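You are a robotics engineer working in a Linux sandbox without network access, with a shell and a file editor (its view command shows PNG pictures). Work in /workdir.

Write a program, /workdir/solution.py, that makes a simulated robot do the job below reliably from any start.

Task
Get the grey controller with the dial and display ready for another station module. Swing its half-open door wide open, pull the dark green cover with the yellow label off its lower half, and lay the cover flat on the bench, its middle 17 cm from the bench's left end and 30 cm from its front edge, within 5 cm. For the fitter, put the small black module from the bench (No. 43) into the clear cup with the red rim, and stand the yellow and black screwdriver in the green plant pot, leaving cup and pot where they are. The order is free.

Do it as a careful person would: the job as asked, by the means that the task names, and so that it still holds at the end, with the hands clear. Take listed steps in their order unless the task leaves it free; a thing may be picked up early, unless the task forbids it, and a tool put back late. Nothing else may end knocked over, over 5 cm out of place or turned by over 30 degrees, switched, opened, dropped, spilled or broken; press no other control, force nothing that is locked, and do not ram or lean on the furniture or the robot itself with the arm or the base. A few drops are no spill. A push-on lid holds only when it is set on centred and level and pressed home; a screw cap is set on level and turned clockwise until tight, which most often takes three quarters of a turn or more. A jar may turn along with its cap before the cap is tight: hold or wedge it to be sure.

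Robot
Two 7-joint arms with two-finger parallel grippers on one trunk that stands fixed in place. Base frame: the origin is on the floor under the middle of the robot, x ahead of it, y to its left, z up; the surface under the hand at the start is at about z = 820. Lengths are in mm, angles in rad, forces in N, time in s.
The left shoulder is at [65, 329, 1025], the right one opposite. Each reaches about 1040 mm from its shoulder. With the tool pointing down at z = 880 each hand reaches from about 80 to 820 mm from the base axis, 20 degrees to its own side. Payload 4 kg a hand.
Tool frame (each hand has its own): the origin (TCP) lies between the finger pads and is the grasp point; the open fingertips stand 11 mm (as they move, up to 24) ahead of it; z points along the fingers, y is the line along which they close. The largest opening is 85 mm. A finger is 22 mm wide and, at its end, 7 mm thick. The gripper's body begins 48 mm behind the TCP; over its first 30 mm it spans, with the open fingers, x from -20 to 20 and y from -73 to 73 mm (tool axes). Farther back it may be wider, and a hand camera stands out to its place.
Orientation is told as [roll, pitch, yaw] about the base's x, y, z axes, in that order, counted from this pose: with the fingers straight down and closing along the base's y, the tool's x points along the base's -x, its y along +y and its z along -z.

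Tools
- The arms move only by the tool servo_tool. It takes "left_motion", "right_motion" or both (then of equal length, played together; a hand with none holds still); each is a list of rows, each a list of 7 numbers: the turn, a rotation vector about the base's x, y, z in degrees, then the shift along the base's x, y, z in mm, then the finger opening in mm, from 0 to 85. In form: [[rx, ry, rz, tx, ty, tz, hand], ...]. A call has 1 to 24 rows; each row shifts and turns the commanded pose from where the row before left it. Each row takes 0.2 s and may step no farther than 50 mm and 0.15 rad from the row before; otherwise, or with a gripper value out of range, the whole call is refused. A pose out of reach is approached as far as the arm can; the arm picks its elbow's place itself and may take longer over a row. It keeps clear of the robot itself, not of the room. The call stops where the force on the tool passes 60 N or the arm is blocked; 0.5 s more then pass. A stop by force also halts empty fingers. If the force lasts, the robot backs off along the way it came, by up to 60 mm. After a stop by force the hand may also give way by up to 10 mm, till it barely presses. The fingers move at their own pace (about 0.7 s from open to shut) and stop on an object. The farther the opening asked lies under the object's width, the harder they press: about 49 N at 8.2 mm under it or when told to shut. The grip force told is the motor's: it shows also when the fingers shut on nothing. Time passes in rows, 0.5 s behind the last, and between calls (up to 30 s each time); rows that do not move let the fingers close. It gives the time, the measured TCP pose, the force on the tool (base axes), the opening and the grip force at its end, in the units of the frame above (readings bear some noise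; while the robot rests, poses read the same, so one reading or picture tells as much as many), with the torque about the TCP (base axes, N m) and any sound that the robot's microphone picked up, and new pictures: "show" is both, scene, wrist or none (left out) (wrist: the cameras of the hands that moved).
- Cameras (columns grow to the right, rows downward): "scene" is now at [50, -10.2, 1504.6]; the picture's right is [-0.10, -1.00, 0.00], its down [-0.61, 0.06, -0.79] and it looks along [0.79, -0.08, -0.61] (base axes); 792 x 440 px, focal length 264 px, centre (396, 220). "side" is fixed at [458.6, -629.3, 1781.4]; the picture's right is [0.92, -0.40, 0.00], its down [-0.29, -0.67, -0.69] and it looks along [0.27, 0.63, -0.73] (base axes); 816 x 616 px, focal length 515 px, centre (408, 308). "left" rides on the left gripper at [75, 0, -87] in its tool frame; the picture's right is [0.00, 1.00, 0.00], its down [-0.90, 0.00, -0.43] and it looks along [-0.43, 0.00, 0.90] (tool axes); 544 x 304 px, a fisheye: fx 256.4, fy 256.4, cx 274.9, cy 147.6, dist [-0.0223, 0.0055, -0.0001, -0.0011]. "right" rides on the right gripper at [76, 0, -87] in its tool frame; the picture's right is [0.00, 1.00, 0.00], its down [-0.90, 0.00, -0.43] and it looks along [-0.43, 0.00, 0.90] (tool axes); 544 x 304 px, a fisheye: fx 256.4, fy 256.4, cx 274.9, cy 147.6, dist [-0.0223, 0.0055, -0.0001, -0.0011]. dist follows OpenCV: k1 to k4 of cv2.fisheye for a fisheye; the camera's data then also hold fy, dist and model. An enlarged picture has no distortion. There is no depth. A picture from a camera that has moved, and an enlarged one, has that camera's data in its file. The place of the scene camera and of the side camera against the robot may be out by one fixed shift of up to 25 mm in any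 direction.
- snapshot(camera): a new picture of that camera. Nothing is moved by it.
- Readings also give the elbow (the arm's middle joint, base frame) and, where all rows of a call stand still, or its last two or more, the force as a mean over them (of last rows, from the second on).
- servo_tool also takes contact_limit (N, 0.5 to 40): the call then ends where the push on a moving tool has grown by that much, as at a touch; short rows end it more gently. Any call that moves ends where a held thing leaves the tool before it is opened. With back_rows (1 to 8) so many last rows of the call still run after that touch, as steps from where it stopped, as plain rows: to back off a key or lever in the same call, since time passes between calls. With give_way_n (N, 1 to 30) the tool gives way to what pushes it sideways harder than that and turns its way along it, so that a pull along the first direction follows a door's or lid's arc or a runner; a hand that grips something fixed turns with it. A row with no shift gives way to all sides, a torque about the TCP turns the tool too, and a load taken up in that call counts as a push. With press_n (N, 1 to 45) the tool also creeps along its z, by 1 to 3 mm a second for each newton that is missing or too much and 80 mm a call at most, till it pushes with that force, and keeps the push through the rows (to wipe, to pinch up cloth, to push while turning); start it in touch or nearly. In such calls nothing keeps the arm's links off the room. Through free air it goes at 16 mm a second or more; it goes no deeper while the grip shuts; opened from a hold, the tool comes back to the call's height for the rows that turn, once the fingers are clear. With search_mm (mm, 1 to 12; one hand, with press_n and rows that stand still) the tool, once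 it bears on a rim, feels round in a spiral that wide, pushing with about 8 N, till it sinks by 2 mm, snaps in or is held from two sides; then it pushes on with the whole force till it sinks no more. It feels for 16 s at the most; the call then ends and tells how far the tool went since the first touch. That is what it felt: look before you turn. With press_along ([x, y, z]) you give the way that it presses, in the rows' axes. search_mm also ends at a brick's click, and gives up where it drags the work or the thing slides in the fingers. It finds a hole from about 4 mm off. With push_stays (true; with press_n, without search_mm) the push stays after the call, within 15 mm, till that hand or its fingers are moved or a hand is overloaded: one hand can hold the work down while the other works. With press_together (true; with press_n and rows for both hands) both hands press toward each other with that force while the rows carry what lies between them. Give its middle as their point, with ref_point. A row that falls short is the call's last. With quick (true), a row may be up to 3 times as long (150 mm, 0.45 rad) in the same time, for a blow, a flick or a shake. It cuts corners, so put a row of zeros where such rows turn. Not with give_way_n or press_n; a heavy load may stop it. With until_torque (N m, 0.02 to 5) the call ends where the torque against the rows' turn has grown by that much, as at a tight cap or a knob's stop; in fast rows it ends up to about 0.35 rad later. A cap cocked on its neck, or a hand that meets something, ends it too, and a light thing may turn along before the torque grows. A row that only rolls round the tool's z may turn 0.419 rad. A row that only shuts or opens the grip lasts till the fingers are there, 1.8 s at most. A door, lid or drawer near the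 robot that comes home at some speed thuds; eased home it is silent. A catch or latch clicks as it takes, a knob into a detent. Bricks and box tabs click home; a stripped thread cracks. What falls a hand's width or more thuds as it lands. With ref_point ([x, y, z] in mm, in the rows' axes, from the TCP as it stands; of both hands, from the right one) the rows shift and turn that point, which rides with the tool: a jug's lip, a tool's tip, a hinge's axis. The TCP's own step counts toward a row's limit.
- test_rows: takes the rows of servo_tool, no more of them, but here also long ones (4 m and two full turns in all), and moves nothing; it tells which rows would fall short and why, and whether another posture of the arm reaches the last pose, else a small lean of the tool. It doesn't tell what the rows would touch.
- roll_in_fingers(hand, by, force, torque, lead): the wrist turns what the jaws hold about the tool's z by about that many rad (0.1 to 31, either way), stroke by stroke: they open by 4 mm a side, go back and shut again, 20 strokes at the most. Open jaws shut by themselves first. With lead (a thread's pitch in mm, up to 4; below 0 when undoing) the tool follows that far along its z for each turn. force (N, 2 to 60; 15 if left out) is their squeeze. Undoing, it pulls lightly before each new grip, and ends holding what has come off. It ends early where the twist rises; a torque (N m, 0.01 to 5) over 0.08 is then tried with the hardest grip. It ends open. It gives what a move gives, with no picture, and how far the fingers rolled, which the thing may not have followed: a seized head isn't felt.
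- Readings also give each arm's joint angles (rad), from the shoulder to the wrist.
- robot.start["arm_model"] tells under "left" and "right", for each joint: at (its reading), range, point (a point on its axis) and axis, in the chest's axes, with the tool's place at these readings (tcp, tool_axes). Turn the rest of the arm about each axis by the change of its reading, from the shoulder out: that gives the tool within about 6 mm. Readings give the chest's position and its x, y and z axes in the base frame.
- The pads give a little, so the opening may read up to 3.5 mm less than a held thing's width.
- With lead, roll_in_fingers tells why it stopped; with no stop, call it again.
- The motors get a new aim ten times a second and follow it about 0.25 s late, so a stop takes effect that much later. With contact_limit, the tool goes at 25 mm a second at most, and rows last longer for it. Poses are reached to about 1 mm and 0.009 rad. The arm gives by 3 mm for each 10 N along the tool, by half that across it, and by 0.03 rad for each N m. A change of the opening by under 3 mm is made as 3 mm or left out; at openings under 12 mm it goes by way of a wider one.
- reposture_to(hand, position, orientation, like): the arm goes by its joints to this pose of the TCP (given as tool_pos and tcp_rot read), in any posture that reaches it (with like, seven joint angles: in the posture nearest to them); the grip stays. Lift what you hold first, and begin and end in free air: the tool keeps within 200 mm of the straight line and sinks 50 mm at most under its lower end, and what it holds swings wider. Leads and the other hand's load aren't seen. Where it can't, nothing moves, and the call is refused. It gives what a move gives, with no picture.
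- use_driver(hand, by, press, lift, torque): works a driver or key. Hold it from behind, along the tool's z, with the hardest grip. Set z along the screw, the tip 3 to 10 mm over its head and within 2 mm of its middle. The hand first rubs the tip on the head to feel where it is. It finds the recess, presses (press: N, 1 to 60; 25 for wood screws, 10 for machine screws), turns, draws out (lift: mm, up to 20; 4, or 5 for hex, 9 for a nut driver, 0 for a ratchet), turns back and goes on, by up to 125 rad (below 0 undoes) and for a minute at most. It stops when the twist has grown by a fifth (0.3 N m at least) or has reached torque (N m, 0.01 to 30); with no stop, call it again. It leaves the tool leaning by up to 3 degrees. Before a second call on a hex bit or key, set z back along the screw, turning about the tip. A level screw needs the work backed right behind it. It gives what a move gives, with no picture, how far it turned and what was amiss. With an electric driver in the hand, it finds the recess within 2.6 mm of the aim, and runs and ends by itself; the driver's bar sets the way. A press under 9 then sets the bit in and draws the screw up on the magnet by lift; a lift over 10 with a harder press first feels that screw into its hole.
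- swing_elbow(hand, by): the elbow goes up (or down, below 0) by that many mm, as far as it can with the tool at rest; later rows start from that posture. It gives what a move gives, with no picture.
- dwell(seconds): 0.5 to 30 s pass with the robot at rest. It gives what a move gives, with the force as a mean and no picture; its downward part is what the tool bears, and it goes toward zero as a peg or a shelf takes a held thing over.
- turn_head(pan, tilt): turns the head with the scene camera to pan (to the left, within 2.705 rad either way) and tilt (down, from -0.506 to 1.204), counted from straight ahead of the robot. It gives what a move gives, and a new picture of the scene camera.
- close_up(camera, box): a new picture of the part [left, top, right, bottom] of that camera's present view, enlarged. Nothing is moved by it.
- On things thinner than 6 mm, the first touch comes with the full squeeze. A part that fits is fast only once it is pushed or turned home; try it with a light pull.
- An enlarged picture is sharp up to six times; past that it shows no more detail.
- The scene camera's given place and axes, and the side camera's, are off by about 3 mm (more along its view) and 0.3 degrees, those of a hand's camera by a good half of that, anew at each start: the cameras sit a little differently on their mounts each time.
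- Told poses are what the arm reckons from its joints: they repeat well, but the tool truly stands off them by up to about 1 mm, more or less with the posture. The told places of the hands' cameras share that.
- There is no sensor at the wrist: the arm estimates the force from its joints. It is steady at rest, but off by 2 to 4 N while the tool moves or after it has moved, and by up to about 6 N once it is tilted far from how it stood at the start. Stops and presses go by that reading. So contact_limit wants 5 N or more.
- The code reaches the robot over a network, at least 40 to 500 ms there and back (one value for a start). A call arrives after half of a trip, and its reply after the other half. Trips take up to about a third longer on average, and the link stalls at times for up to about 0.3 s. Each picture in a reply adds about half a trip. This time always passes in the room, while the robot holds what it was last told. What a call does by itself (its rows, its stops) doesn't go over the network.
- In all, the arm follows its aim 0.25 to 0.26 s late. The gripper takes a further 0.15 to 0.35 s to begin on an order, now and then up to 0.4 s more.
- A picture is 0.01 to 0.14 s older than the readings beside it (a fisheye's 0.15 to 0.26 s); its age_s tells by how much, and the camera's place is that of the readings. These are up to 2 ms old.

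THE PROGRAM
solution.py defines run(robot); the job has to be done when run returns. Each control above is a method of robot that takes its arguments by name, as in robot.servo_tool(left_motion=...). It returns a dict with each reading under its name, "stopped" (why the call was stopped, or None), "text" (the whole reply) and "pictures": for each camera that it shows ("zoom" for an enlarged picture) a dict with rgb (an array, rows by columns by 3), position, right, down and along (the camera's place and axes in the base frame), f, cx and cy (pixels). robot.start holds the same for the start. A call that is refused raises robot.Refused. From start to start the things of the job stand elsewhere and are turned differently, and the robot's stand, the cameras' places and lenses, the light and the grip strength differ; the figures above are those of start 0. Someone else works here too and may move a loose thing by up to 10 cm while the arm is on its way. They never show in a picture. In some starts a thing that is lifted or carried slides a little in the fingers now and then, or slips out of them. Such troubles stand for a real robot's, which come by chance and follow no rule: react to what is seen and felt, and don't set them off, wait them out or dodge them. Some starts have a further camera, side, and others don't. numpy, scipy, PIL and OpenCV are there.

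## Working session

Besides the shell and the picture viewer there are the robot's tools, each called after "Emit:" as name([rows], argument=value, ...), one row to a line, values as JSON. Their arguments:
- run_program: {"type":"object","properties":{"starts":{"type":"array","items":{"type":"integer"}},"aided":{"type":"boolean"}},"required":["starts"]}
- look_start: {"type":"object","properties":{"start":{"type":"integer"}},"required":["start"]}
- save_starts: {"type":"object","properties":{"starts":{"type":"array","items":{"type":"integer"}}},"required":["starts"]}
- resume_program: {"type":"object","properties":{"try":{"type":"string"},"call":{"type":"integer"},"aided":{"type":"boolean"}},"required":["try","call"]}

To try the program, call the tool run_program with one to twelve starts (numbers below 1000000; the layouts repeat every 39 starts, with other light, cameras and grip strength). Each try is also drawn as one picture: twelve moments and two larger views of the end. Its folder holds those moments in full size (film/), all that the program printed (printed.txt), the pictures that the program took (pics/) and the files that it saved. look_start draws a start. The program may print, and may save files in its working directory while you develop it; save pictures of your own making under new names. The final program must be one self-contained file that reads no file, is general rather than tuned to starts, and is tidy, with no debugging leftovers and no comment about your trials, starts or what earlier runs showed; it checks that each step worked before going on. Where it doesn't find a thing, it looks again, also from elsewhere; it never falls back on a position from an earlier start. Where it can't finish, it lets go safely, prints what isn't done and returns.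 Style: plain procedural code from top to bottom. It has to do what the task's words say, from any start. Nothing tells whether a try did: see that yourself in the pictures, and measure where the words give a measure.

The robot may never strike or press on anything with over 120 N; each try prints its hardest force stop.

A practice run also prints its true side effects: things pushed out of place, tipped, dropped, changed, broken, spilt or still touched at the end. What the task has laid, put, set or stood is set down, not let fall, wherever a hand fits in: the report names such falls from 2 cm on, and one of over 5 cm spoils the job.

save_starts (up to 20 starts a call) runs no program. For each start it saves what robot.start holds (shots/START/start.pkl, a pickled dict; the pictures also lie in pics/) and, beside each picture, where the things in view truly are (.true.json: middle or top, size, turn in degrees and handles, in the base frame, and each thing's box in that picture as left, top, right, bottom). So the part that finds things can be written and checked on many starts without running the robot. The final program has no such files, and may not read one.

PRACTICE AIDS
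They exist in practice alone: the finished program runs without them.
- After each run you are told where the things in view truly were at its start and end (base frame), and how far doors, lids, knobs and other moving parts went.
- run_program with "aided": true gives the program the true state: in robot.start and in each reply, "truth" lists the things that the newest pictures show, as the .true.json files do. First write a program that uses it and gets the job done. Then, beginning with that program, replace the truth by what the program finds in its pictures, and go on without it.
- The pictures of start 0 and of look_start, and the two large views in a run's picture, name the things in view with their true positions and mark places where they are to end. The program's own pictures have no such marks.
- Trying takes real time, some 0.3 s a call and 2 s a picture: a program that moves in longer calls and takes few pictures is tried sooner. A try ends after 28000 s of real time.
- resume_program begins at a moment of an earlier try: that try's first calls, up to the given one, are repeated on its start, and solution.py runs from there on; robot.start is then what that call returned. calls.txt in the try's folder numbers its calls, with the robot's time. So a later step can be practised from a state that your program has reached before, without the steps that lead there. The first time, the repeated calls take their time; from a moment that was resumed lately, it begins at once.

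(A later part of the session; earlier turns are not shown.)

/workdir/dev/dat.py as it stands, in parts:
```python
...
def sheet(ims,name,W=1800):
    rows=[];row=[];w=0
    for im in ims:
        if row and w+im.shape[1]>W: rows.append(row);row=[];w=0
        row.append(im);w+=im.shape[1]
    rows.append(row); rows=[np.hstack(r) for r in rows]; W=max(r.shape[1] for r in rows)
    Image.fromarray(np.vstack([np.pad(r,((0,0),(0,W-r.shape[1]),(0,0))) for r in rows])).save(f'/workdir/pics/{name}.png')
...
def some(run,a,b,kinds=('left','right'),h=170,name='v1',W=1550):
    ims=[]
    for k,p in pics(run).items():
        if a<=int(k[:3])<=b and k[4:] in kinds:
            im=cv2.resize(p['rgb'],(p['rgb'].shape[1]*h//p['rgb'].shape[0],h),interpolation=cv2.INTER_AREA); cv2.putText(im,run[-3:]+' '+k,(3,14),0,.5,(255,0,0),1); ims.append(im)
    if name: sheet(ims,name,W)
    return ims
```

```bash
cd /workdir; cmp solution.py dev/final_v5.py && echo same; cd dev; python3 -W ignore -c "
from dat import *
ims=[]
[ims.extend(some(f'036_start{s}',30,999,('left','right'),140,None)) for s in (244,245,248,249,261,265)]
sheet(ims,'v1',1780)"; ls /workdir; cat dur.py
```

```text
same
__pycache__
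build.sh
dev
ed.py
ev.py
lg.sh
mont.py
pics
runs
shots
solution.py
src
start0
summ.py
summ2.py
import sys
for r in sys.argv[1:]:
    r,a,b=r.split(':'); t=0;o=[]
    for l in map(str.split,open(f'/workdir/runs/{r}/calls.txt')):
        if int(a)<=int(l[0])<=int(b): o.append(f"{l[0]}{l[3][:2] if l[3][:2]!='se' else ':'}{float(l[1])-t:.1f}" if l[3][:2] in('se','sn') else l[3][0])
        t=float(l[1])
    print(r,' '.join(o))
```

View /workdir/pics/v1.png

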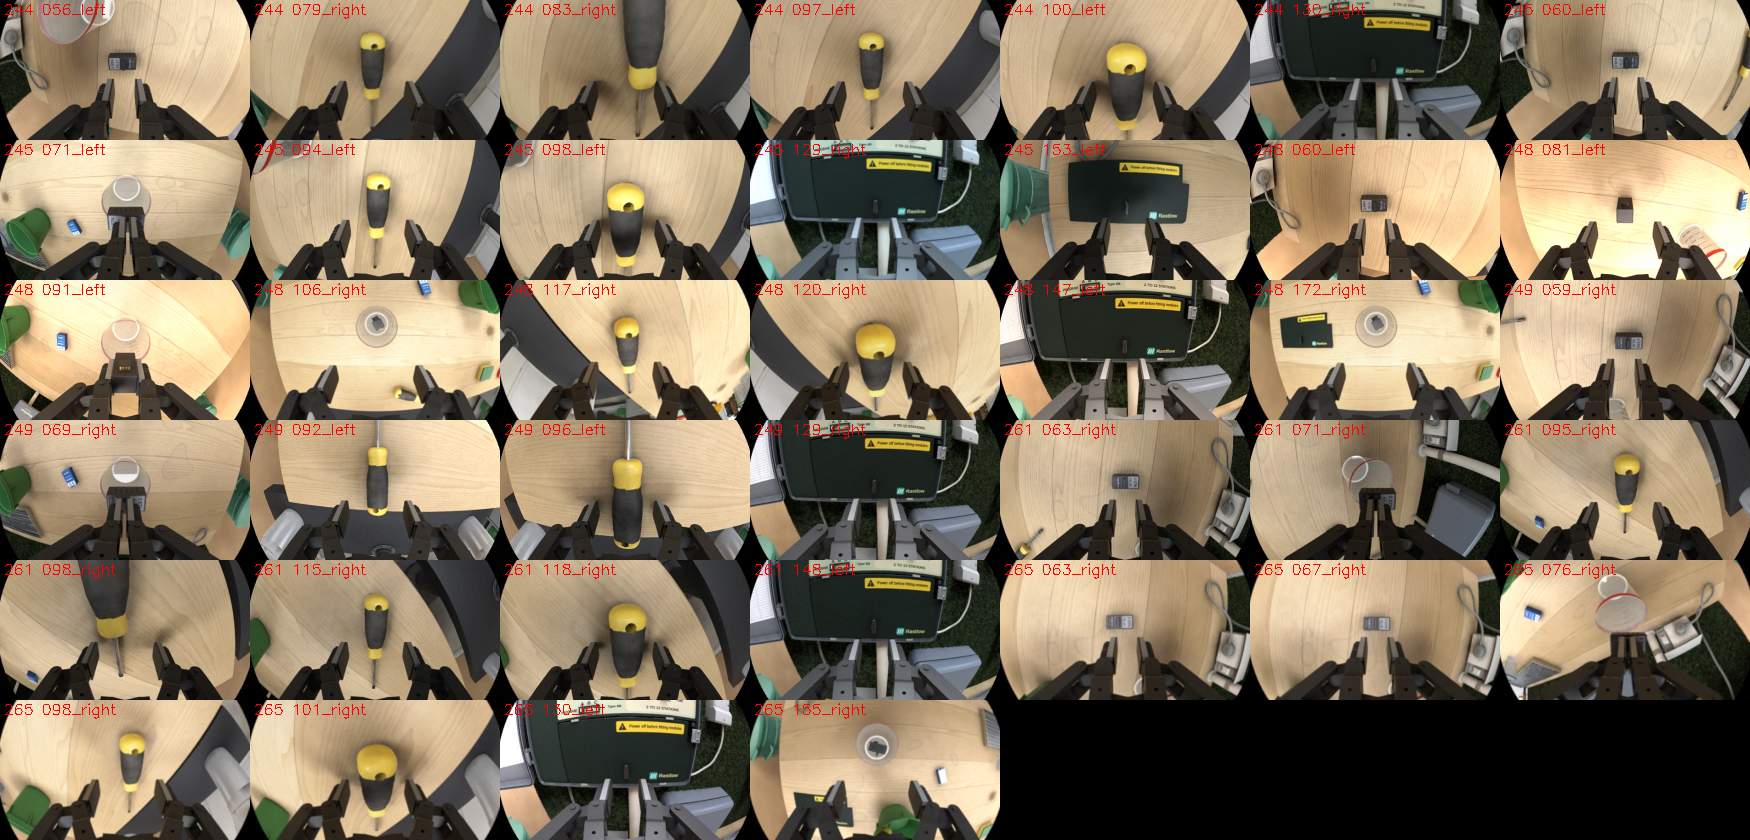

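```bash
cd /workdir; ls -la pics/v1.png; for s in 241 244 245 248 249 261 265; do python3 dev/dur.py 036_start$s:1:200; cat runs/036_start$s/printed.txt; echo; done; ls runs/036_start244
```

```text
-rw-r--r-- 1 agent agent 2060480 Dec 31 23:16 pics/v1.png
036_start241 r r r r r t t c c r r 12:1.8 r r 15sn0.1 c r 18:2.6 r t t c r r r 26:1.8 27:5.5 28:5.4 29:1.8 30:1.8 r r t c t c c r r 40:1.5 41:1.2 42sn0.1 c 44:1.4 45:2.5 46:1.6 47:1.2 48:5.6 49:1.2 50sn0.1 51:1.2 52:4.6 53:1.4 54:1.4 55:2.5 56:1.4 r r t c t c r r r 66:1.5 67:1.3 68sn0.1 69:1.7 70:2.4 71sn0.2 72:2.8 73:1.3 74:5.5 75:2.5 t c 78:1.7 79:3.2 80:1.5 81:1.6 82:2.8 r r t c t c t c r r r r 95:1.7 96:1.2 97sn0.1 c 99:1.2 100:3.4 101:0.8 102:1.6 103:2.0 104:4.5 105:3.8 106:3.0 107:1.4 108:1.5 109:3.3 r 111:2.3 r r t c t c t c t c t c t c
All done.

036_start244 r r r r r t t c c r r 12:1.8 r r 15sn0.1 c r 18:1.8 r r t t c r r 26:2.2 27:5.4 28:5.4 29:1.8 30:1.5 r r t c t c c r r 40:1.4 41:1.2 42sn0.0 c 44:1.3 45:2.4 46:1.5 47:1.2 48:5.1 49:1.6 r r t c t c r r r 59:1.5 60:1.2 61sn0.0 62:2.5 63:2.3 64sn0.1 65:2.1 66:2.4 r r t c r r r 74:1.7 75:1.2 76sn0.1 77:1.6 78:2.4 79sn0.1 80:2.6 81:1.2 82:5.5 83:1.4 t c 86:1.5 87:3.2 88:1.3 89:1.6 90:2.8 r r t c t c t c r r r 102:2.0 r 104:1.6 105:1.2 106sn0.1 c 108:1.1 109:3.6 110:0.8 111:1.6 112:2.0 113:3.4 114:3.3 115:3.0 116:1.3 117:1.4 118:3.2 r r r r r t c t c t c t c t c t c
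All done.

036_start245 r r r r t t c c r r r 12:2.3 r r 15sn0.4 c r 18:2.9 r t t c r r r r 27:2.2 28:5.7 29:5.6 30:2.0 31:2.0 r r r t c t c c r r 42:1.9 43:1.4 44sn0.3 c 46:1.7 47:2.6 48:1.6 49:1.4 50:5.8 51:1.6 52sn0.3 t c 55:1.5 56:4.8 57:1.6 58:1.7 59:2.6 60:1.8 r r t c t c r r r 70:1.6 71:1.5 72sn0.3 73:1.9 74:2.6 75sn0.4 76:2.7 77:1.4 78:5.7 79:1.6 t c 82:1.9 83:3.5 84:1.6 85:1.6 86:3.1 r r r t c t c t c r r r r r 101:2.1 102:1.4 103sn0.3 c 105:1.5 106:3.4 107:1.0 108:1.8 109:2.3 110:2.7 111:1.8 r r r r t c t c r r 122:1.6 123:1.5 124sn0.3 c 126:1.1 127:3.7 128:1.0 129:1.8 130:2.3 131:1.8 132:4.8 133:3.2 134:2.1 135:1.6 136:3.4 r r t c t c t c t c t c t c
All done.

036_start248 r r r r r t t c c r r r 13:1.8 r r 16sn0.1 c r 19:2.0 r r r t t c r r r 29:1.9 30:5.4 31:5.4 32:1.8 33:1.7 r r r t c t c c r r 44:1.4 45:1.2 46sn0.2 c 48:1.4 49:2.4 50:1.5 51:1.2 52:1.7 53:1.4 r r t c c r r 61:1.6 62:1.4 63sn0.1 c 65:1.4 66:2.8 67:1.6 68:1.2 69:5.6 70:3.6 71sn0.1 72:1.2 73:4.0 74:1.4 75:1.6 76:2.3 77:1.6 r r t c r r 84sn0.1 r r t c r r 91:1.5 92:1.3 93sn0.1 94:1.9 95:2.4 96sn0.1 97:2.3 98:1.2 99:5.5 100:5.0 t c 103:1.5 104:3.5 105:1.3 106:1.6 107:2.8 r r t c t c t c r r 118:1.1 119:1.4 120sn0.2 c 122:1.1 123:3.1 124:0.8 125:1.7 126:2.0 127:3.3 128:3.4 129:3.0 130:2.0 131:1.5 132:3.0 r r t c t c t c r r 143sn0.1 r r t c t c t c
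All done.

036_start249 r r r r r t t c c r r 12:2.0 r r 15sn0.3 c r 18:3.3 r r t t c r r r r 28:2.2 29:5.6 30:5.5 31:2.1 32:2.1 r r r t c t c c r r 43:2.0 44:1.4 45sn0.2 c 47:1.6 48:2.6 49:1.8 50:1.4 51:5.7 52sn0.2 t c 55:1.3 56:4.8 57:1.7 58:1.6 59:2.7 60:2.4 r r t c t c r r r 70:2.1 71:1.5 72sn0.2 73:2.0 74:2.6 75sn0.3 76:2.5 77:1.4 78:5.7 79:5.7 t c 82:1.8 83:3.5 84:1.6 85:1.7 86:3.2 r 88:2.1 r r r t c t c t c r r r r 102:1.2 103:1.4 104sn0.3 c 106:1.3 107:3.7 108:1.0 109:1.7 110:2.2 111:3.6 112:3.5 113:3.1 114:1.4 115:1.7 116:3.4 r 118:2.3 r r r t c t c t c t c t c t c
All done.

036_start261 r r r r r r t t c c r r r 14:2.5 r r 17sn0.1 c r 20:2.3 r r t t c r r r 29:2.0 30:5.4 31:5.4 32:1.7 33:1.7 r r r t c t c c r r r 45:2.6 46:1.1 47sn0.1 c 49:1.3 50:2.4 51:1.6 52:1.1 53:3.1 54sn0.1 55:1.9 56:4.6 57:1.3 58:1.4 59:3.5 60:1.6 r r t c t c r r r r 71:1.7 72:1.1 73sn0.1 74:1.6 75:2.3 76sn0.1 77:1.4 78:2.3 r 80:1.9 r r t c r r 87:2.3 r 89:1.1 90:1.1 91sn0.1 92:1.6 93:2.3 94sn0.1 95:2.5 96:1.3 97:5.5 98:5.5 99:0.9 t c 102:1.5 103:3.3 104:1.3 105:1.6 106:2.7 r r t c t c t c r r r 118:1.4 119:1.3 120sn0.1 c 122:1.0 123:3.2 124:0.8 125:2.0 126:1.9 127:3.3 128:2.8 129:1.6 r r t c t c t c t c t c t c
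All done.

036_start265 r r r r r t t c c r r r 13:2.0 r r 16sn0.1 c r 19:2.6 r r t t c r r r r 29:1.9 30:5.4 31:5.4 32:1.8 33:1.8 r r r t c t c c r r r 45:2.1 46:1.2 47sn0.1 c 49:1.4 50:0.8 51sn0.1 c 53:1.5 54:2.5 55:1.7 56:1.3 57:4.7 58sn0.1 59:2.2 60:4.6 61:1.4 62:1.5 63:3.4 64:1.6 r r r t c t c r r 74:1.5 75:1.2 76sn0.1 77:1.9 78:2.4 79sn0.1 80:2.5 81:1.2 82:5.6 83:4.4 t c 86:1.5 87:3.2 88:1.2 89:1.6 90:2.8 r r t c t c t c r r r 102:2.8 103:1.2 104sn0.1 c 106:0.9 107:3.3 108:0.8 109:1.6 110:2.0 111:3.8 112:3.3 113:3.0 114:1.7 115:1.4 116:3.0 r r t c t c t c r r 127sn0.1 r r r t c t c t c
All done.

calls.txt
film
film.png
pics
printed.txt
solution.py
```

View /workdir/runs/036_start261/film.png

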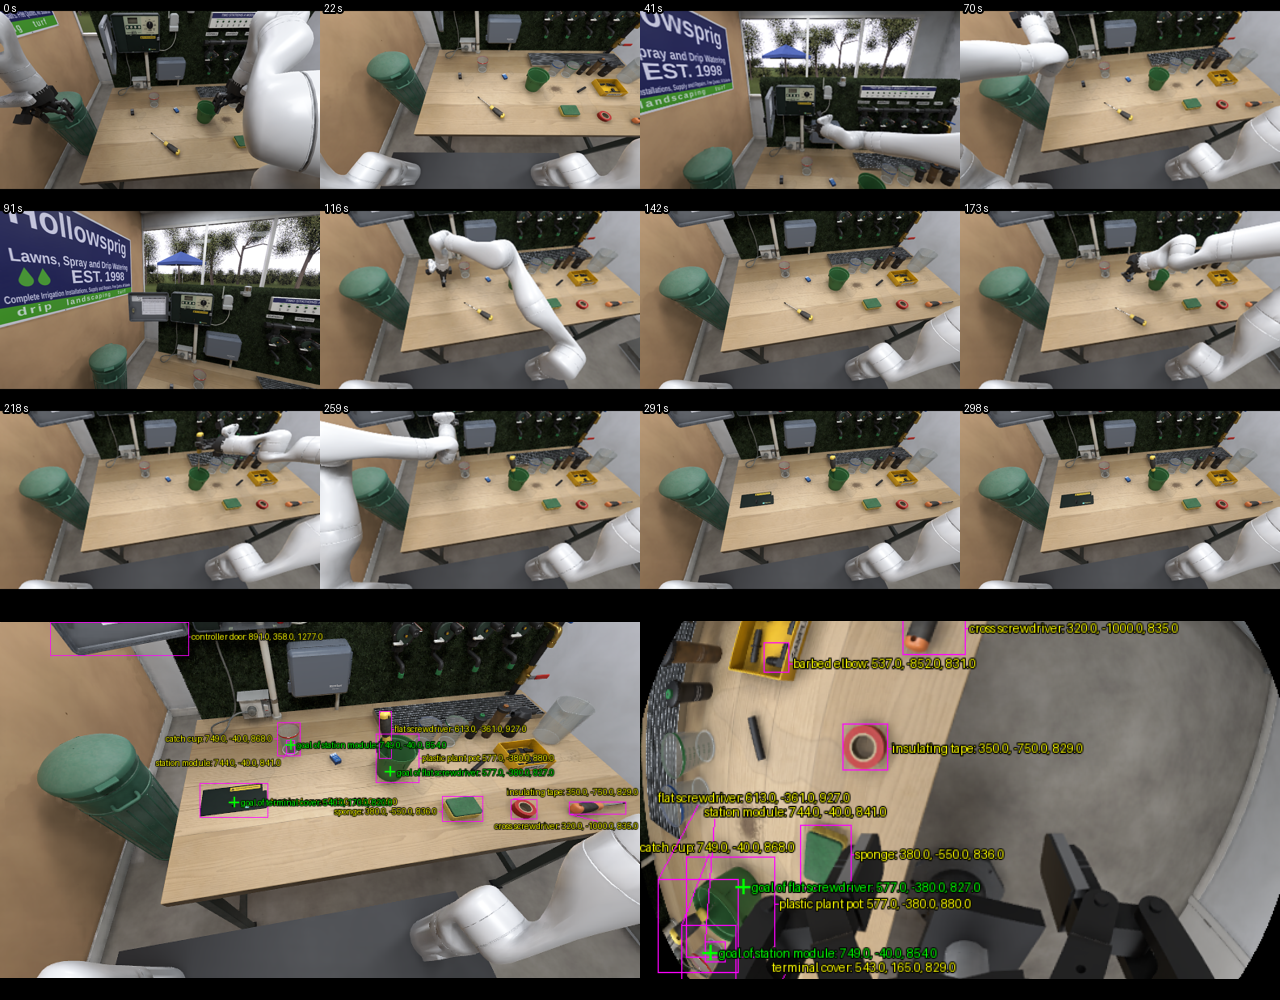

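```bash
cd /workdir; sed -n '116,146p' runs/036_start261/calls.txt; ls runs/036_start261/film runs/036_start261/pics | tail -50; grep -n '^def ' solution.py; ls src; cat build.sh; for s in 242 243 246 247 258; do python3 dev/dur.py 036_start$s:38:200; done
```

```text
116 254.8 s reposture_to
117 258.9 s reposture_to
118 260.3 s servo_tool
119 261.6 s servo_tool
120 261.7 s snapshot
121 261.8 s close_up
122 262.8 s servo_tool
123 266.0 s servo_tool
124 266.8 s servo_tool
125 268.8 s servo_tool
126 270.7 s servo_tool
127 274.0 s servo_tool
128 276.8 s servo_tool
129 278.4 s servo_tool
130 281.2 s reposture_to
131 285.1 s reposture_to
132 286.6 s turn_head
133 286.7 s close_up
134 288.3 s turn_head
135 288.4 s close_up
136 290.6 s turn_head
137 290.8 s close_up
138 293.1 s turn_head
139 293.2 s close_up
140 295.7 s turn_head
141 295.8 s close_up
142 297.4 s turn_head
143 297.5 s close_up
107_zoom.json
107_zoom.png
115_right.json
115_right.png
118_right.json
118_right.png
126_scene.json
126_scene.png
127_zoom.json
127_zoom.png
136_scene.json
136_scene.png
137_zoom.json
137_zoom.png
138_scene.json
138_scene.png
139_zoom.json
139_zoom.png
140_scene.json
140_scene.png
141_zoom.json
141_zoom.png
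148_left.json
148_left.png
149_zoom.json
149_zoom.png
161_scene.json
161_scene.png
162_zoom.json
162_zoom.png
163_scene.json
163_scene.png
164_zoom.json
164_zoom.png
165_scene.json
165_scene.png
166_zoom.json
166_zoom.png
167_scene.json
167_scene.png
168_zoom.json
168_zoom.png
169_scene.json
169_scene.png
170_zoom.json
170_zoom.png
171_scene.json
171_scene.png
172_zoom.json
172_zoom.png
29:def unit(vector):
33:def heading(degrees):
38:def bearing(vector):
42:def turn(axis, degrees):
46:def axes_from(z, x):
52:def leaning(bearing_deg, tilt_deg, camera_side=1):
58:def backed(pose, distance):
62:def raised(pose, height):
66:def placed(points, pose):
71:def compose(pose, inner):
76:def relative(pose, other):
81:def apart(pose, other):
87:def block(low, high):
91:def level_grid(window, height):
96:def rings(*sections):
101:def solid(middle, half_size, yaw=0.0, radius=0.0):
106:def distance_to(shape, points):
115:def call(name, **arguments):
121:def reading(hand, name):
125:def tool_pose(hand):
130:def forward(hand, joints):
145:def inverse(hand, joints, places, axes, rounds):
159:def settled(joints):
164:def arm_balls(hand, joints):
176:def leeway(hand, joints, touching=()):
193:def rehearse(hand, joints, routes, touching=()):
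217:def postures_for(hand, poses):
228:def hides(hand, joints, place):
235:def effort(hand, postures):
244:def choose(options, touching=(), busy_hand=None, watched=None):
273:def way_between(hand, start, goal):
295:def one_swing(hand, way):
304:def swing_along(hand, way):
327:def take_posture(hand, goal):
338:def move(hand, poses, pace=40.0, **options):
354:def grip(hand, opening):
363:def project(picture, points):
377:def sampled(picture, values, places):
382:def sight_line(picture, pixel):
388:def learn_colour_casts(places):
399:def corrected(picture, camera):
405:def look(camera):
409:def face(point):
417:def enlarge(camera, picture, points):
427:def ramp(values, none, full):
431:def tints(picture):
461:def from_above(picture, tint, window, height):
467:def patches(mask, least=1):
473:def tidied(mask, gap, thinnest):
481:def footprint(places):
487:def covered(picture, sums, pieces):
506:def share_of(picture, tint, points):
512:def fit_outline(picture, parts, pose_of, guesses, steps):
560:def around(place, reach):
564:def find_bench(picture):
578:def find_free_spots(picture, window):
585:def cover_marks(picture):
596:def outline_measures(pixels):
603:def guess_covers(picture, axes):
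619:def find_cover(picture, guess):
637:def find_laid_cover(picture, window):
654:def door_pose(mount, angle):
660:def find_door(picture, mount):
678:def find_cup(picture, window, least=0.2):
688:def find_pot(picture, window):
701:def find_screwdriver(picture, window, pot=None):
737:def guess_modules(picture, window):
744:def find_module(picture, guess):
768:def on_bench(from_front, from_left, height=0.0):
772:def bench_yaw():
776:def work_area(farthest=870):
782:def remember(name, pose):
794:def remember_fixtures(door_angle, door_margin=25):
802:def park():
813:def reach(options, touching=(), watched=None):
831:def first_found(finds):
835:def head_close_up(place, half_size):
839:def look_for_bench():
843:def look_for_mount():
856:def controller_views(mount):
867:def get_bearings():
895:def views():
907:def look_for_module(camera, picture, overview):
923:def survey(*names):
952:def holding(hand):
956:def ease_to(hand, pose, distance, limit=8):
964:def let_go(hand, opening, away):
971:def downward(pose):
976:def neighbours(name, points):
982:def finger_room(name, hold, opening):
990:def carry_route(name, grasp, start, goal):
1006:def deliver(name, hand, grasp, endings, touching=(), watched=None):
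1015:def deliver_to(vessel, finder, name, hand, grasp, endings, touching=()):
1032:def onto_free_spot(name, grasp):
1043:def approach(name, holds, endings, refind, touching=(), watched=None):
1081:def from_under_rims(name):
1090:def pick_up(name, hand, grasp, widths):
1105:def set_down(hand):
1115:def put_aside(name, hand, grasp):
1123:def is_in(name, vessel, radius):
1130:def door_is_open():
1142:def door_sweeps(first_angle):
1153:def open_door():
1166:def module_is_in_cup():
1171:def module_holds(pose):
1183:def into_cup(grasp):
1197:def refind_module(hand, pose):
1202:def put_module_in_cup():
1222:def screwdriver_is_in_pot():
1227:def screwdriver_holds(pose):
1236:def by_handle(grasp):
1240:def into_pot(grasp):
1252:def refind_screwdriver(hand, pose):
1256:def stand_screwdriver_in_pot():
1273:def cover_goal():
1277:def cover_is_laid():
1289:def cover_holds(pose):
1307:def onto_goal(grasp):
1319:def refind_cover(hand, pose):
1323:def pull_off(hand, hold):
1336:def lay_cover():
1365:def see_to(is_done, attempt, *needed):
1376:def run(robot):
a_head.py
b_motion.py
c_camera.py
d_find.py
e_survey.py
f_jobs.py
#!/bin/bash
cd /workdir
if [ "$1" = final ]; then cat src/*.py | grep -v '^ *note(' > solution.py; else cat src/*.py dev/log2.py $2 > solution.py; fi
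python3 -m py_compile solution.py && wc -l solution.py
036_start242 r 39:1.6 40:1.1 41sn0.1 c 43:1.3 44:2.4 45:1.5 46:1.2 47:5.4 48:1.0 49sn0.0 50:1.0 51:4.6 52:1.3 53:1.4 54:2.3 55:1.4 r r t c t c r r r 65:1.4 66:1.1 67sn0.1 68:1.6 69:2.4 70sn0.0 71:2.3 72:1.2 73:5.5 74:5.3 75:1.6 t c 78:1.5 79:3.3 80:1.4 81:1.5 82:2.8 r r t c t c t c r r r r r 96:1.6 97:1.1 98sn0.1 c 100:1.0 101:3.1 102:0.8 103:1.5 104:2.0 105:3.7 106:3.1 107:2.9 108:1.8 109:1.5 110:3.1 r 112:1.7 r r t c t c t c t c t c t c
036_start243 c c r r r 43:2.1 44:1.5 45sn0.4 c 47:1.8 48:2.7 49:1.8 50:1.5 51:5.8 52:1.1 53sn0.5 t c 56:1.8 57:4.9 58:1.6 59:1.7 60:2.7 61:1.7 r r t c t c r r r 71:1.9 72:1.6 73sn0.4 74:2.4 75:2.8 76sn0.3 77:2.8 78:1.6 79:5.8 80:5.8 81:1.7 t c 84:2.0 85:3.6 86:1.8 87:2.0 88:3.1 r r t c t c t c r r r 100:2.0 101:1.7 102sn0.4 c 104:1.3 105:3.5 106:1.1 107:1.9 108:2.3 109:3.7 110:3.6 111:3.5 112:1.5 113:2.0 114:3.5 r r t c t c t c t c t c t c
036_start246 r r 40:2.2 41:1.2 42sn0.2 c 44:1.5 45:2.4 46:1.5 47:1.3 48:5.5 49:3.9 50sn0.2 t c 53:1.2 54:4.7 55:1.2 56:1.5 57:2.5 58:1.6 r r t c t c r r r 68:1.9 69:1.2 70sn0.2 71:1.8 72:2.5 73sn0.2 74:2.4 75:1.3 76:5.6 77:4.0 t c 80:1.6 81:3.4 82:1.4 83:1.7 84:3.1 r r t c t c t c r r r r r 98:1.1 99:1.3 100sn0.1 c 102:1.2 103:3.5 104:0.8 105:1.9 106:2.1 107:4.3 108:4.0 109:3.1 110:1.3 111:1.5 112:3.2 r r r r r t c t c t c t c t c t c
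036_start247 c c r r 42:2.1 43:1.3 44sn0.1 c 46:1.4 47:2.5 48:1.6 49:1.2 50:5.6 51:3.9 52sn0.1 t c 55:1.4 56:4.7 57:1.4 58:1.5 59:2.8 60:1.7 r r t c t c r r r 70:1.7 71:1.3 72sn0.1 73:1.8 74:2.4 75sn0.2 76:2.4 77:1.2 78:5.8 79:2.0 t c 82:1.8 83:3.2 84:1.5 85:1.6 86:2.8 r r t c t c t c r r r 98:1.7 99:1.3 100sn0.1 c 102:1.2 103:3.6 104:1.0 105:1.8 106:2.1 107:3.3 108:3.3 109:3.1 110:1.4 111:1.5 112:3.2 r r t c t c t c t c t c t c
036_start258 r 39:1.8 40:1.3 41sn0.3 c 43:1.6 44:2.5 45:1.6 46:1.4 47:3.4 48sn0.3 49:2.1 50:4.7 51:1.6 52:1.5 53:3.6 54:1.7 r r t c t c r r r 64:1.6 65:1.4 66sn0.2 67:2.0 68:2.7 69sn0.2 70:3.0 71:1.4 72:5.7 73:3.7 t c 76:2.5 77:3.3 78:2.3 79:1.8 80:2.9 r r t c t c t c r r r 92:1.2 93:1.4 94sn0.2 c 96:1.5 97:3.4 98:0.9 99:1.8 100:2.1 101:3.5 102:3.5 103:3.2 104:1.6 105:1.5 106:3.4 r r t c t c t c t c t c t c
```

```bash
cd /workdir; sed -n '1,28p;112,128p;336,362p;950,1128p;1270,1389p' solution.py; echo ------; cat dev/show.py
```

```text
"""Opens the controller, lays its cover on the bench, and puts module and screwdriver away.

Lengths are in mm, in the robot's base frame. A pose is a pair (place, axes as columns).
"""
import itertools

import cv2
import numpy as np
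from scipy import ndimage, optimize
from scipy.spatial.transform import Rotation

HANDS = ("left", "right")
UP = np.array([0.0, 0.0, 1.0])
BENCH_Z = 820.0
WOOD = np.array([205.0, 182.0, 147.0])  # the bench top's colour to a camera without a cast
TIPS = 24.0  # how far nearly shut fingertips stand ahead of the TCP
PARKED = np.array([-1.25, 0.3, 0.0, 1.2, 0.0, 1.5, 0.0])  # joints: aside, out of the head's view

state = {}  # the robot, its last readings and the openings asked of it
things = {}  # name -> pose in which a thing was last seen
room = {}  # name -> solid that the arms keep clear of
gains = {}  # camera -> factors for red, green and blue
doubtful = []  # holds before which a hand didn't see what the head had seen
dice = np.random.default_rng(0)


# ---------------------------------------------------------------- geometry


# ---------------------------------------------------------------- the robot

def call(name, **arguments):
    reply = getattr(state["robot"], name)(**arguments)
    state["readings"].update(reply)
    return reply


def reading(hand, name):
    return np.array(state["readings"][f"{hand}_{name}"], float)


def tool_pose(hand):
    turned = Rotation.from_euler("xyz", reading(hand, "tcp_rot")).as_matrix()
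    return reading(hand, "tool_pos"), turned * [-1, 1, -1]



def move(hand, poses, pace=40.0, **options):
    """Moves the tool straight from pose to pose, by pace mm a row. Tells whether it went all the way."""
    place, tool = tool_pose(hand)
    rows = []
    for next_place, next_tool in poses:
        twist = Rotation.from_matrix(next_tool @ tool.T).as_rotvec(degrees=True)
        shift = next_place - place
        count = 1 + int(max(np.linalg.norm(shift), 6 * np.linalg.norm(twist)) / pace)
        rows += [[*(twist / count).tolist(), *(shift / count).tolist(), state[hand]]] * count
        place, tool = next_place, next_tool
    for first in range(0, len(rows), 24):
        if call("servo_tool", **{hand + "_motion": rows[first:first + 24]}, **options)["stopped"]:
            return False
    return np.linalg.norm(tool_pose(hand)[0] - place) < 8


def grip(hand, opening):
    """Sets the fingers' opening and gives the one that they came to."""
    state[hand] = float(opening)
    call("servo_tool", **{hand + "_motion": [[0, 0, 0, 0, 0, 0, state[hand]]] * 2})
    return float(reading(hand, "width"))


# ---------------------------------------------------------------- cameras

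# A hold is the tool's pose when it takes a thing; a grasp is that pose in the thing's own axes.

def holding(hand):
    return state[hand] == 0 and reading(hand, "width") > 2 and reading(hand, "finger_force") > 10


def ease_to(hand, pose, distance, limit=8):
    """Goes to a pose, the last stretch slowly and only until a touch. Gives how far short it ended."""
    way = tool_pose(hand)[0] - pose[0]
    if np.linalg.norm(way) < distance + 5 or move(hand, [(pose[0] + distance * unit(way), pose[1])], 25):
        move(hand, [pose], 4, contact_limit=limit)
    return np.linalg.norm(tool_pose(hand)[0] - pose[0])


def let_go(hand, opening, away):
    grip(hand, np.clip(reading(hand, "width") + 6, 12, opening))
    if opening > state[hand] + 3:
        grip(hand, opening)
    move(hand, away, 15)


def downward(pose):
    """The poses for putting a thing down from above: over its place, at it, and away."""
    return [raised(pose, 45), pose, backed(pose, 60), raised(backed(pose, 60), 110)]


def neighbours(name, points):
    """For each other loose thing, its top's height and how far points are from it, seen from above."""
    return [(shape[0][2] + shape[1][2], distance_to(shape, points * [1, 1, 0] + shape[0] * UP))
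            for other, shape in room.items() if other in SHAPES and other != name]


def finger_room(name, hold, opening):
    """How far the open fingers stay from the other loose things."""
    outline = [[x, side * (opening / 2 + y), z]
               for x in (-13, 0, 13) for side in (1, -1) for y, z in ((8, 20), (17, 0), (29, -20), (32, -40))]
    return min((distance_to(shape, placed(outline, hold)).min()
                for other, shape in room.items() if other in SHAPES and other != name), default=np.inf)


def carry_route(name, grasp, start, goal):
    """Poses that take a held thing over a goal: low as far as the way is clear, then above what stands there."""
    load = np.vstack([(SHAPES[name] - grasp[0]) @ grasp[1], block([-20, -50, -70], [20, 50, 0])])
    halfway = Rotation.from_matrix([start[1], goal[1]]).mean().as_matrix()
    outline = np.vstack([scale * load @ axes.T for axes in (start[1], halfway, goal[1]) for scale in (1, 0.6)])
    places = np.linspace(start[0], goal[0], 25) * [1, 1, 0]
    clear, height = len(places) - 1, goal[0][2]
    for top, distances in neighbours(name, places[:, None] + outline):
        blocked = distances.min(1) < 35
        if blocked.any():
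            clear = min(clear, max(blocked.argmax() - 1, 0))
            height = max(height, top + 20 - outline[:, 2].min())
    return [(places[clear] + min(start[0][2], height) * UP, start[1]), (places[clear] + height * UP, start[1]),
            (places[-1] + height * UP, goal[1])]


def deliver(name, hand, grasp, endings, touching=(), watched=None):
    """Carries a thing to the start of the best of some endings. Gives that ending, or None."""
    options = [(cost, carry_route(name, grasp, tool_pose(hand), ending[0]) + ending) for cost, ending in endings]
    choice = holding(hand) and choose(options, touching, hand, watched)
    if choice and move(hand, choice[0][1][:4], 30) and holding(hand):
        return choice[0][1][3:]
    return None


def deliver_to(vessel, finder, name, hand, grasp, endings, touching=()):
    """Carries a thing over the cup or pot and looks whether that is still there. Gives the ending, or None."""
    for _ in range(3):
        before = things[vessel][0]
        ending = deliver(name, hand, grasp, endings(grasp), touching, before + 60 * UP)
        if ending is None:
            break
        window = around(before, 200)
        seen = vessel == "cup" and finder(look(hand), window) or finder(head_close_up(before + 60 * UP, 150), window)
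        if seen is None:
            break
        remember(vessel, seen)
        if np.linalg.norm(seen[0] - before) < 18:
            return [(place + seen[0] - before, axes) for place, axes in ending]
    return None


def onto_free_spot(name, grasp):
    """Yields costs and endings that lay a thing down as it lay before, where both hands reach it."""
    place, axes = things[name]
    middle = (SHAPES[name].min(0) + SHAPES[name].max(0)) / 2
    for spot in sorted(state["free spots"], key=lambda spot: np.hypot(spot[0] - 430, spot[1]))[:12:2]:
        for yaw in range(-135, 181, 45):
            turned = turn(UP, yaw) @ axes
            laid = np.array([*(spot - turned @ middle)[:2], place[2]]), turned
            yield np.hypot(spot[0] - 430, spot[1]) / 30 + abs(yaw) / 45, downward(compose(laid, grasp))


def approach(name, holds, endings, refind, touching=(), watched=None):
    """Brings an open hand before a thing and looks again, such that it can go on to one of the endings
    or else to where the other hand can take over. Gives the hand, the grasp and the lift, or None."""
    def options(endings):
        for cost, hold, opening, lift in holds(things[name]):
            gap, grasp = finger_room(name, hold, opening), relative(things[name], hold)
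            cost += 3 * max(12 - gap, 0) + 15 * any(apart(hold, other) < 50 for other in doubtful)
            for more, ending in endings(grasp) if gap > 0 else ():
                way = carry_route(name, grasp, lift[-1], ending[0])
                yield cost + more, [backed(hold, 110), hold, *lift, *way, *ending], hold, opening, lift

    touching = [name, *touching]
    there = reach(options(endings), touching, watched)
    if there is None and things[name][0][2] < BENCH_Z + 40:
        there = reach(options(lambda grasp: onto_free_spot(name, grasp)), [name])
    if there is None:
        return None
    (_, _, hold, opening, lift), hand = there
    for tolerance in (11, 22, 44):
        grip(hand, opening)
        if not choose([(0, [backed(hold, 60), hold])], touching, hand) or not move(hand, [backed(hold, 60)], 20):
            break
        before, seen = hold, refind(hand, things[name])
        nearest = seen and min(holds(seen), key=lambda option: apart(option[1], before))
        if nearest and apart(nearest[1], before) < 60:
            remember(name, seen)
            _, hold, opening, _ = nearest
        elif not any(np.linalg.norm(hold[0] - other[0]) < 25 for other in doubtful):
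            doubtful.append(hold)  # the head is believed only if it sees the thing here once more
            break
        elif share_of(look(hand), "dark", things[name][0] + block([-6] * 3, [6] * 3)) < 0.3:
            break
        if apart(hold, before) < tolerance and opening == state[hand]:
            return hand, relative(things[name], hold), lift
    move(hand, [backed(tool_pose(hand), 70)], 20)
    return None


def from_under_rims(name):
    """The level shift that takes a lying thing out from under the rims of cup and pot."""
    shift = np.zeros(3)
    for middle, _, _, radius in (room[vessel] for vessel in ("cup", "pot") if vessel in room):
        nearest = min((placed(SHAPES[name], things[name]) - middle) * [1, 1, 0], key=np.linalg.norm)
        shift += max(radius + 10 - np.linalg.norm(nearest), 0) * unit(nearest)
    return shift


def pick_up(name, hand, grasp, widths):
    """Takes a thing just off the bench. Tells whether the hand has it."""
    opening, hold = state[hand], compose(things[name], grasp)
    there = move(hand, [backed(hold, 35)], 15) and ease_to(hand, hold, 35) < 5
    if there and name == "screwdriver" and by_handle(grasp):  # the fingers can't feel a shift along its length
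        seen = refind_screwdriver(hand, things[name])
        there = seen is None or np.linalg.norm(seen[0] - things[name][0]) < 18
    if there and widths[0] < grip(hand, 0) < widths[1]:
        del room[name]
        if move(hand, [(hold[0] + 35 * UP + from_under_rims(name), hold[1])], 12) and holding(hand):
            return True
    let_go(hand, opening, [backed(hold, 130)])
    return False


def set_down(hand):
    """Lowers whatever a shut hand holds until it touches, and opens the hand."""
    place, axes = tool_pose(hand)
    if holding(hand):
        move(hand, [(np.array([*place[:2], BENCH_Z]), axes)], 4, contact_limit=8)
        let_go(hand, reading(hand, "width") + 20, downward(tool_pose(hand))[2:])
    elif state[hand] == 0:
        grip(hand, 30)


def put_aside(name, hand, grasp):
    """Sets a thing that is still in the hand on a free spot, or else back where it was."""
    back = downward(compose(things[name], grasp))
    if holding(hand) and not deliver(name, hand, grasp, [*onto_free_spot(name, grasp), (20, back)]) and holding(hand):
        move(hand, carry_route(name, grasp, tool_pose(hand), back[0]) + back[:1], 20)
    set_down(hand)


def is_in(name, vessel, radius):
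    """Whether a thing and its vessel were found, the thing's middle near the vessel's axis."""
    return bool(things[name] and things[vessel]) and np.linalg.norm((room[name][0] - things[vessel][0])[:2]) < radius


# ---------------------------------------------------------------- the door

# ---------------------------------------------------------------- the cover

def cover_goal():
    return on_bench(300, 170, 3), turn(UP, bench_yaw() - 90)


def cover_is_laid():
    park()
    mount = things["mount"]
    if find_cover(head_close_up(mount[0], 100), mount) is not None:
        survey()
        remember("cover", mount)
        return False
    survey("cover")
    allowed = 40 if state.get("cover set down") else 20
    return bool(things["cover"]) and np.linalg.norm(things["cover"][0] - cover_goal()[0]) < allowed


def cover_holds(pose):
    """Yields costs, holds, openings and lifts for taking the cover by its fin and bringing it level."""
    fin, axes = placed(COVER_FIN, pose), axes_from(-pose[1][:, 2], pose[1][:, 1])
    if pose[1][2, 2] < 0.5:
        hold = backed((fin, axes), TIPS + 1.5)
        at_goal = compose(cover_goal(), relative(pose, hold))
        half_level = Rotation.from_matrix([hold[1], at_goal[1]]).mean().as_matrix()
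        for height, swerve in itertools.product((230, 200), (80, 0)):
            first, last = backed(hold, 50), raised(at_goal, height)
            midway = (first[0] + last[0]) / 2 + swerve * heading(bench_yaw() + 90), half_level
            over_things = sum(max(200 - distance, 0) for _, distance in neighbours("cover", midway[0]))
            yield (230 - height) / 5 + swerve / 80 + over_things / 6, hold, 30, [first, midway, last]
    else:
        for roll, tilt in itertools.product((0, 180), (0, 20, -20, 35, -35)):
            hold = backed((fin, axes @ turn(UP, roll) @ turn([0, 1, 0], tilt)), TIPS + 1.5 + 0.2 * abs(tilt))
            yield roll / 30 + abs(tilt) / 5, hold, 40, [raised(hold, 35)]


def onto_goal(grasp):
    """Yields costs and endings that lay the cover at its goal, a little aside if that is clearer of things."""
    place, axes = cover_goal()
    for shift, yaw in itertools.product([np.zeros(3), *rings((0, 14), (0, 28))[::5]], range(-180, 180, 15)):
        laid = place + shift, turn(UP, yaw) @ axes
        edge = placed(SHAPES["cover"], laid)
        gap = min((distances.min() for _, distances in neighbours("cover", edge)), default=np.inf)
        if gap > 0:
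            askew = min(abs(yaw), 200 - abs(yaw))
            yield askew / 15 + np.linalg.norm(shift) / 2 + 2 * max(20 - gap, 0), downward(compose(laid, grasp))


def refind_cover(hand, pose):
    return find_cover(enlarge(hand, look(hand), placed(COVER * [0.8, 1.3, 1] + [30, 0, 0], pose)), pose)


def pull_off(hand, hold):
    """Feels for the cover's face, grips its fin and pulls it free. Tells whether the hand has it."""
    ease_to(hand, backed(hold, -8), 50, limit=6)
    move(hand, [backed(tool_pose(hand), 1.5)], 5)
    before = tool_pose(hand)[0]
    if not 2 < grip(hand, 0) < 9:
        return False
    place, axes = tool_pose(hand)
    centred = 2 * place - before  # the arm's aim follows to where the fin has drawn the hand
    clear_of_catch = centred + things["cover"][1] @ [-8, -1, 25]
    return move(hand, [(centred, axes), (clear_of_catch, axes)], 5) and holding(hand)


def lay_cover():
    start = approach("cover", cover_holds, onto_goal, refind_cover, ["board"])
    if not start:
        return
    hand, grasp, lift = start
    hold = compose(things["cover"], grasp)
    if not (move(hand, [backed(hold, 40)], 15) and pull_off(hand, hold)):
        let_go(hand, 30, [backed(hold, 110)])
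        return
    del room["cover"]
    things["cover"] = cover_goal()
    ending = move(hand, lift, 45) and deliver("cover", hand, grasp, onto_goal(grasp))
    if ending:
        ease_to(hand, raised(ending[1], -2), 50, limit=20)
        state["cover set down"] = holding(hand)
        let_go(hand, 30, ending[2:])
    put_aside("cover", hand, grasp)


# ---------------------------------------------------------------- the job

STEPS = {
    "swing the door wide open": (door_is_open, open_door),
    "put the module into the cup": (module_is_in_cup, put_module_in_cup, "module", "cup"),
    "stand the screwdriver in the pot": (screwdriver_is_in_pot, stand_screwdriver_in_pot, "screwdriver", "pot"),
    "lay the cover on the bench": (cover_is_laid, lay_cover, "cover"),
}


def see_to(is_done, attempt, *needed):
    """Attempts a step until it is seen to be done, while the things needed can be found. Tells whether it is."""
    for _ in range(4):
        if is_done():
            return True
        if not all(things[name] for name in needed):
            return False
        attempt()
    return is_done()


def run(robot):
    state.update({"robot": robot, "readings": dict(robot.start), "head shift": np.zeros(3)}, left=85.0, right=85.0)
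    done = dict.fromkeys(STEPS, False)
    try:
        if get_bearings():
            survey()
            for step in 2 * list(STEPS):  # the second round checks that later steps undid nothing
                done[step] = see_to(*STEPS[step])
    except robot.Refused as refusal:
        print("The robot refused a call:", refusal)
        for hand in HANDS:
            set_down(hand)
    undone = [step for step in STEPS if not done[step]]
    print("Not done: " + "; ".join(undone) if undone else "All done.")
------
def run(robot):
    s = robot.start
    print({k: s[k] for k in s if any(w in k for w in ("tool_pos", "tcp_rot", "width", "force", "stopped", "time", "heard"))})
```

```bash
cd /workdir; cmp solution.py dev/final_v5.py && cat > solution.py <<'E'
def run(robot):
    print(robot.start["text"])
E
cat solution.py
```

```text
def run(robot):
    print(robot.start["text"])
```

Emit:
resume_program(try="036_start261", call=128)

```text
start 261: the program ran to its end; ended at 276 s after 0 calls; force stops 0; side effects: none; picture: runs/037_start261/film.png
truly, at the start (base frame, mm): controller door middle [775.0, 199.0, 1277.0], turned to 80.0 degrees (shut 0.0, open 165.0); terminal cover middle [924.0, 20.0, 1224.0], turned -90.0 degrees; bench top top [615.0, -430.0, 820.0], turned -90.0 degrees; station module middle [663.0, 125.0, 837.0], turned -82.0 degrees; catch cup middle [744.0, -38.0, 868.0], turned 5.0 degrees; flat screwdriver middle [412.0, -82.0, 835.0], turned 46.0 degrees; plastic plant pot middle [577.0, -380.0, 880.0], turned -83.0 degrees; door latch middle [653.0, 184.0, 1258.0], turned to 0.0 degrees (shut 90.0, open 0.0); sponge middle [380.0, -550.0, 836.0]; block battery middle [666.0, -199.0, 828.0], turned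 -70.0 degrees
truly, at the end (base frame, mm): controller door middle [892.0, 358.0, 1277.0], turned to 161.2 degrees (shut 0.0, open 165.0); terminal cover middle [541.0, 165.0, 829.0], turned -90.0 degrees; bench top top [615.0, -430.0, 820.0], turned -90.0 degrees; station module middle [743.0, -40.0, 841.0], turned -120.0 degrees; catch cup middle [742.0, -45.0, 868.0], turned 3.0 degrees; flat screwdriver middle [612.0, -361.0, 927.0], turned -147.0 degrees; plastic plant pot middle [577.0, -380.0, 880.0], turned -83.0 degrees; insulating tape middle [350.0, -750.0, 829.0], turned -90.0 degrees; cross screwdriver middle [320.0, -1000.0, 835.0], turned -90.0 degrees; block battery middle [666.0, -199.0, 828.0], turned -70.0 degrees; sponge middle [380.0, -550.0, 836.0]; controller plug middle [944.0, 94.0, 876.0], turned -90.0 degrees; power cord middle [947.0, 185.0, 917.0]; barbed elbow middle [537.0, -852.0, 831.0], turned -90.0 degrees
truly, parts that move: controller door turns from 0 (shut) to 165 (open) degrees: 80 at the start, 80 to 161.2 on the way, 161.2 at the end; door latch turns from 90 (shut) to 0 (open) degrees: 0 at the start, 0 to 0 on the way, 0 at the end; rain bypass switch slides from 0 (shut) to 13 (open) mm: -0 at the start, -0 to -0 on the way, -0 at the end; station one bleed lever turns from 0 (shut) to 90 (open) degrees: 0 at the start, 0 to 0 on the way, 0 at the end; controller dial turns from 0 (shut) to 315 (open) degrees: 0 at the start, 0 to 0 on the way, 0 at the end; drip timer door turns from 0 (shut) to 115 (open) degrees: 0 at the start, 0 to 0 on the way, 0 at the end; receiver antenna turns from 0 (shut) to 90 (open) degrees: 0 at the start, 0 to 0 on the way, 0 at the end; rain sensor test pin slides from 0 (shut) to 4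 (open) mm: -0 at the start, -0 to -0 on the way, -0 at the end
time_s: 275.8
left_tool_pos: [517.8, 167.0, 892.6]
left_tcp_rot: [0.0, -0.003, 3.138]
left_ft_force: [-1.0, -0.5, 0.5]
left_ft_torque: [-0.17, -0.25, 0.11]
left_width: 0.0
left_finger_force: 38.1
left_joint angles: [-0.283, 0.902, -1.187, 1.573, 0.864, 1.274, -1.04]
left_elbow: [370.9, 430.0, 1290.0]
right_tool_pos: [212.9, -786.7, 1142.7]
right_tcp_rot: [-0.004, 0.143, 1.894]
right_ft_force: [0.9, -1.0, -1.0]
right_ft_torque: [0.16, -0.06, 0.02]
right_width: 70.3
right_finger_force: 0.1
right_joint angles: [-1.239, 0.298, 0.021, 1.203, -0.01, 1.499, 0.01]
right_elbow: [95.1, -448.9, 1427.0]
left joints allow a turn about the tool's z of: [4.363, -3.665]
chest position: [-0.1, 0.0, 1024.9]
chest axes: [[1.0, 0.0, 0.0], [0.0, 1.0, 0.0], [0.0, 0.0, 1.0]]
head pan, tilt: [-0.166, 0.948]
stopped in row 9 (left hand): the held thing left the tool; the commanded pose is now the measured one
```

```bash
cd /workdir; cp dev/final_v5.py solution.py; cmp solution.py runs/036_start261/solution.py && echo "identical to the program of the last 12 tries"; python3 -m py_compile solution.py && wc -l solution.py; grep -nE 'truth|open\(|imread|imwrite|pickle|np\.load|note\(|print\(' solution.py
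```

```text
identical to the program of the last 12 tries
1389 solution.py
481:def footprint(places):
642:        middle, length, width, yaw = footprint(places[patch])
721:        middle, length, _, _ = footprint(places[patch])
740:    prints = [footprint(places[patch]) for patch in patches(tidied(dark > 0.5, 5, 11), 350)]
788:        middle, length, width, yaw = footprint(points)
1130:def door_is_open():
1385:        print("The robot refused a call:", refusal)
1389:    print("Not done: " + "; ".join(undone) if undone else "All done.")
```

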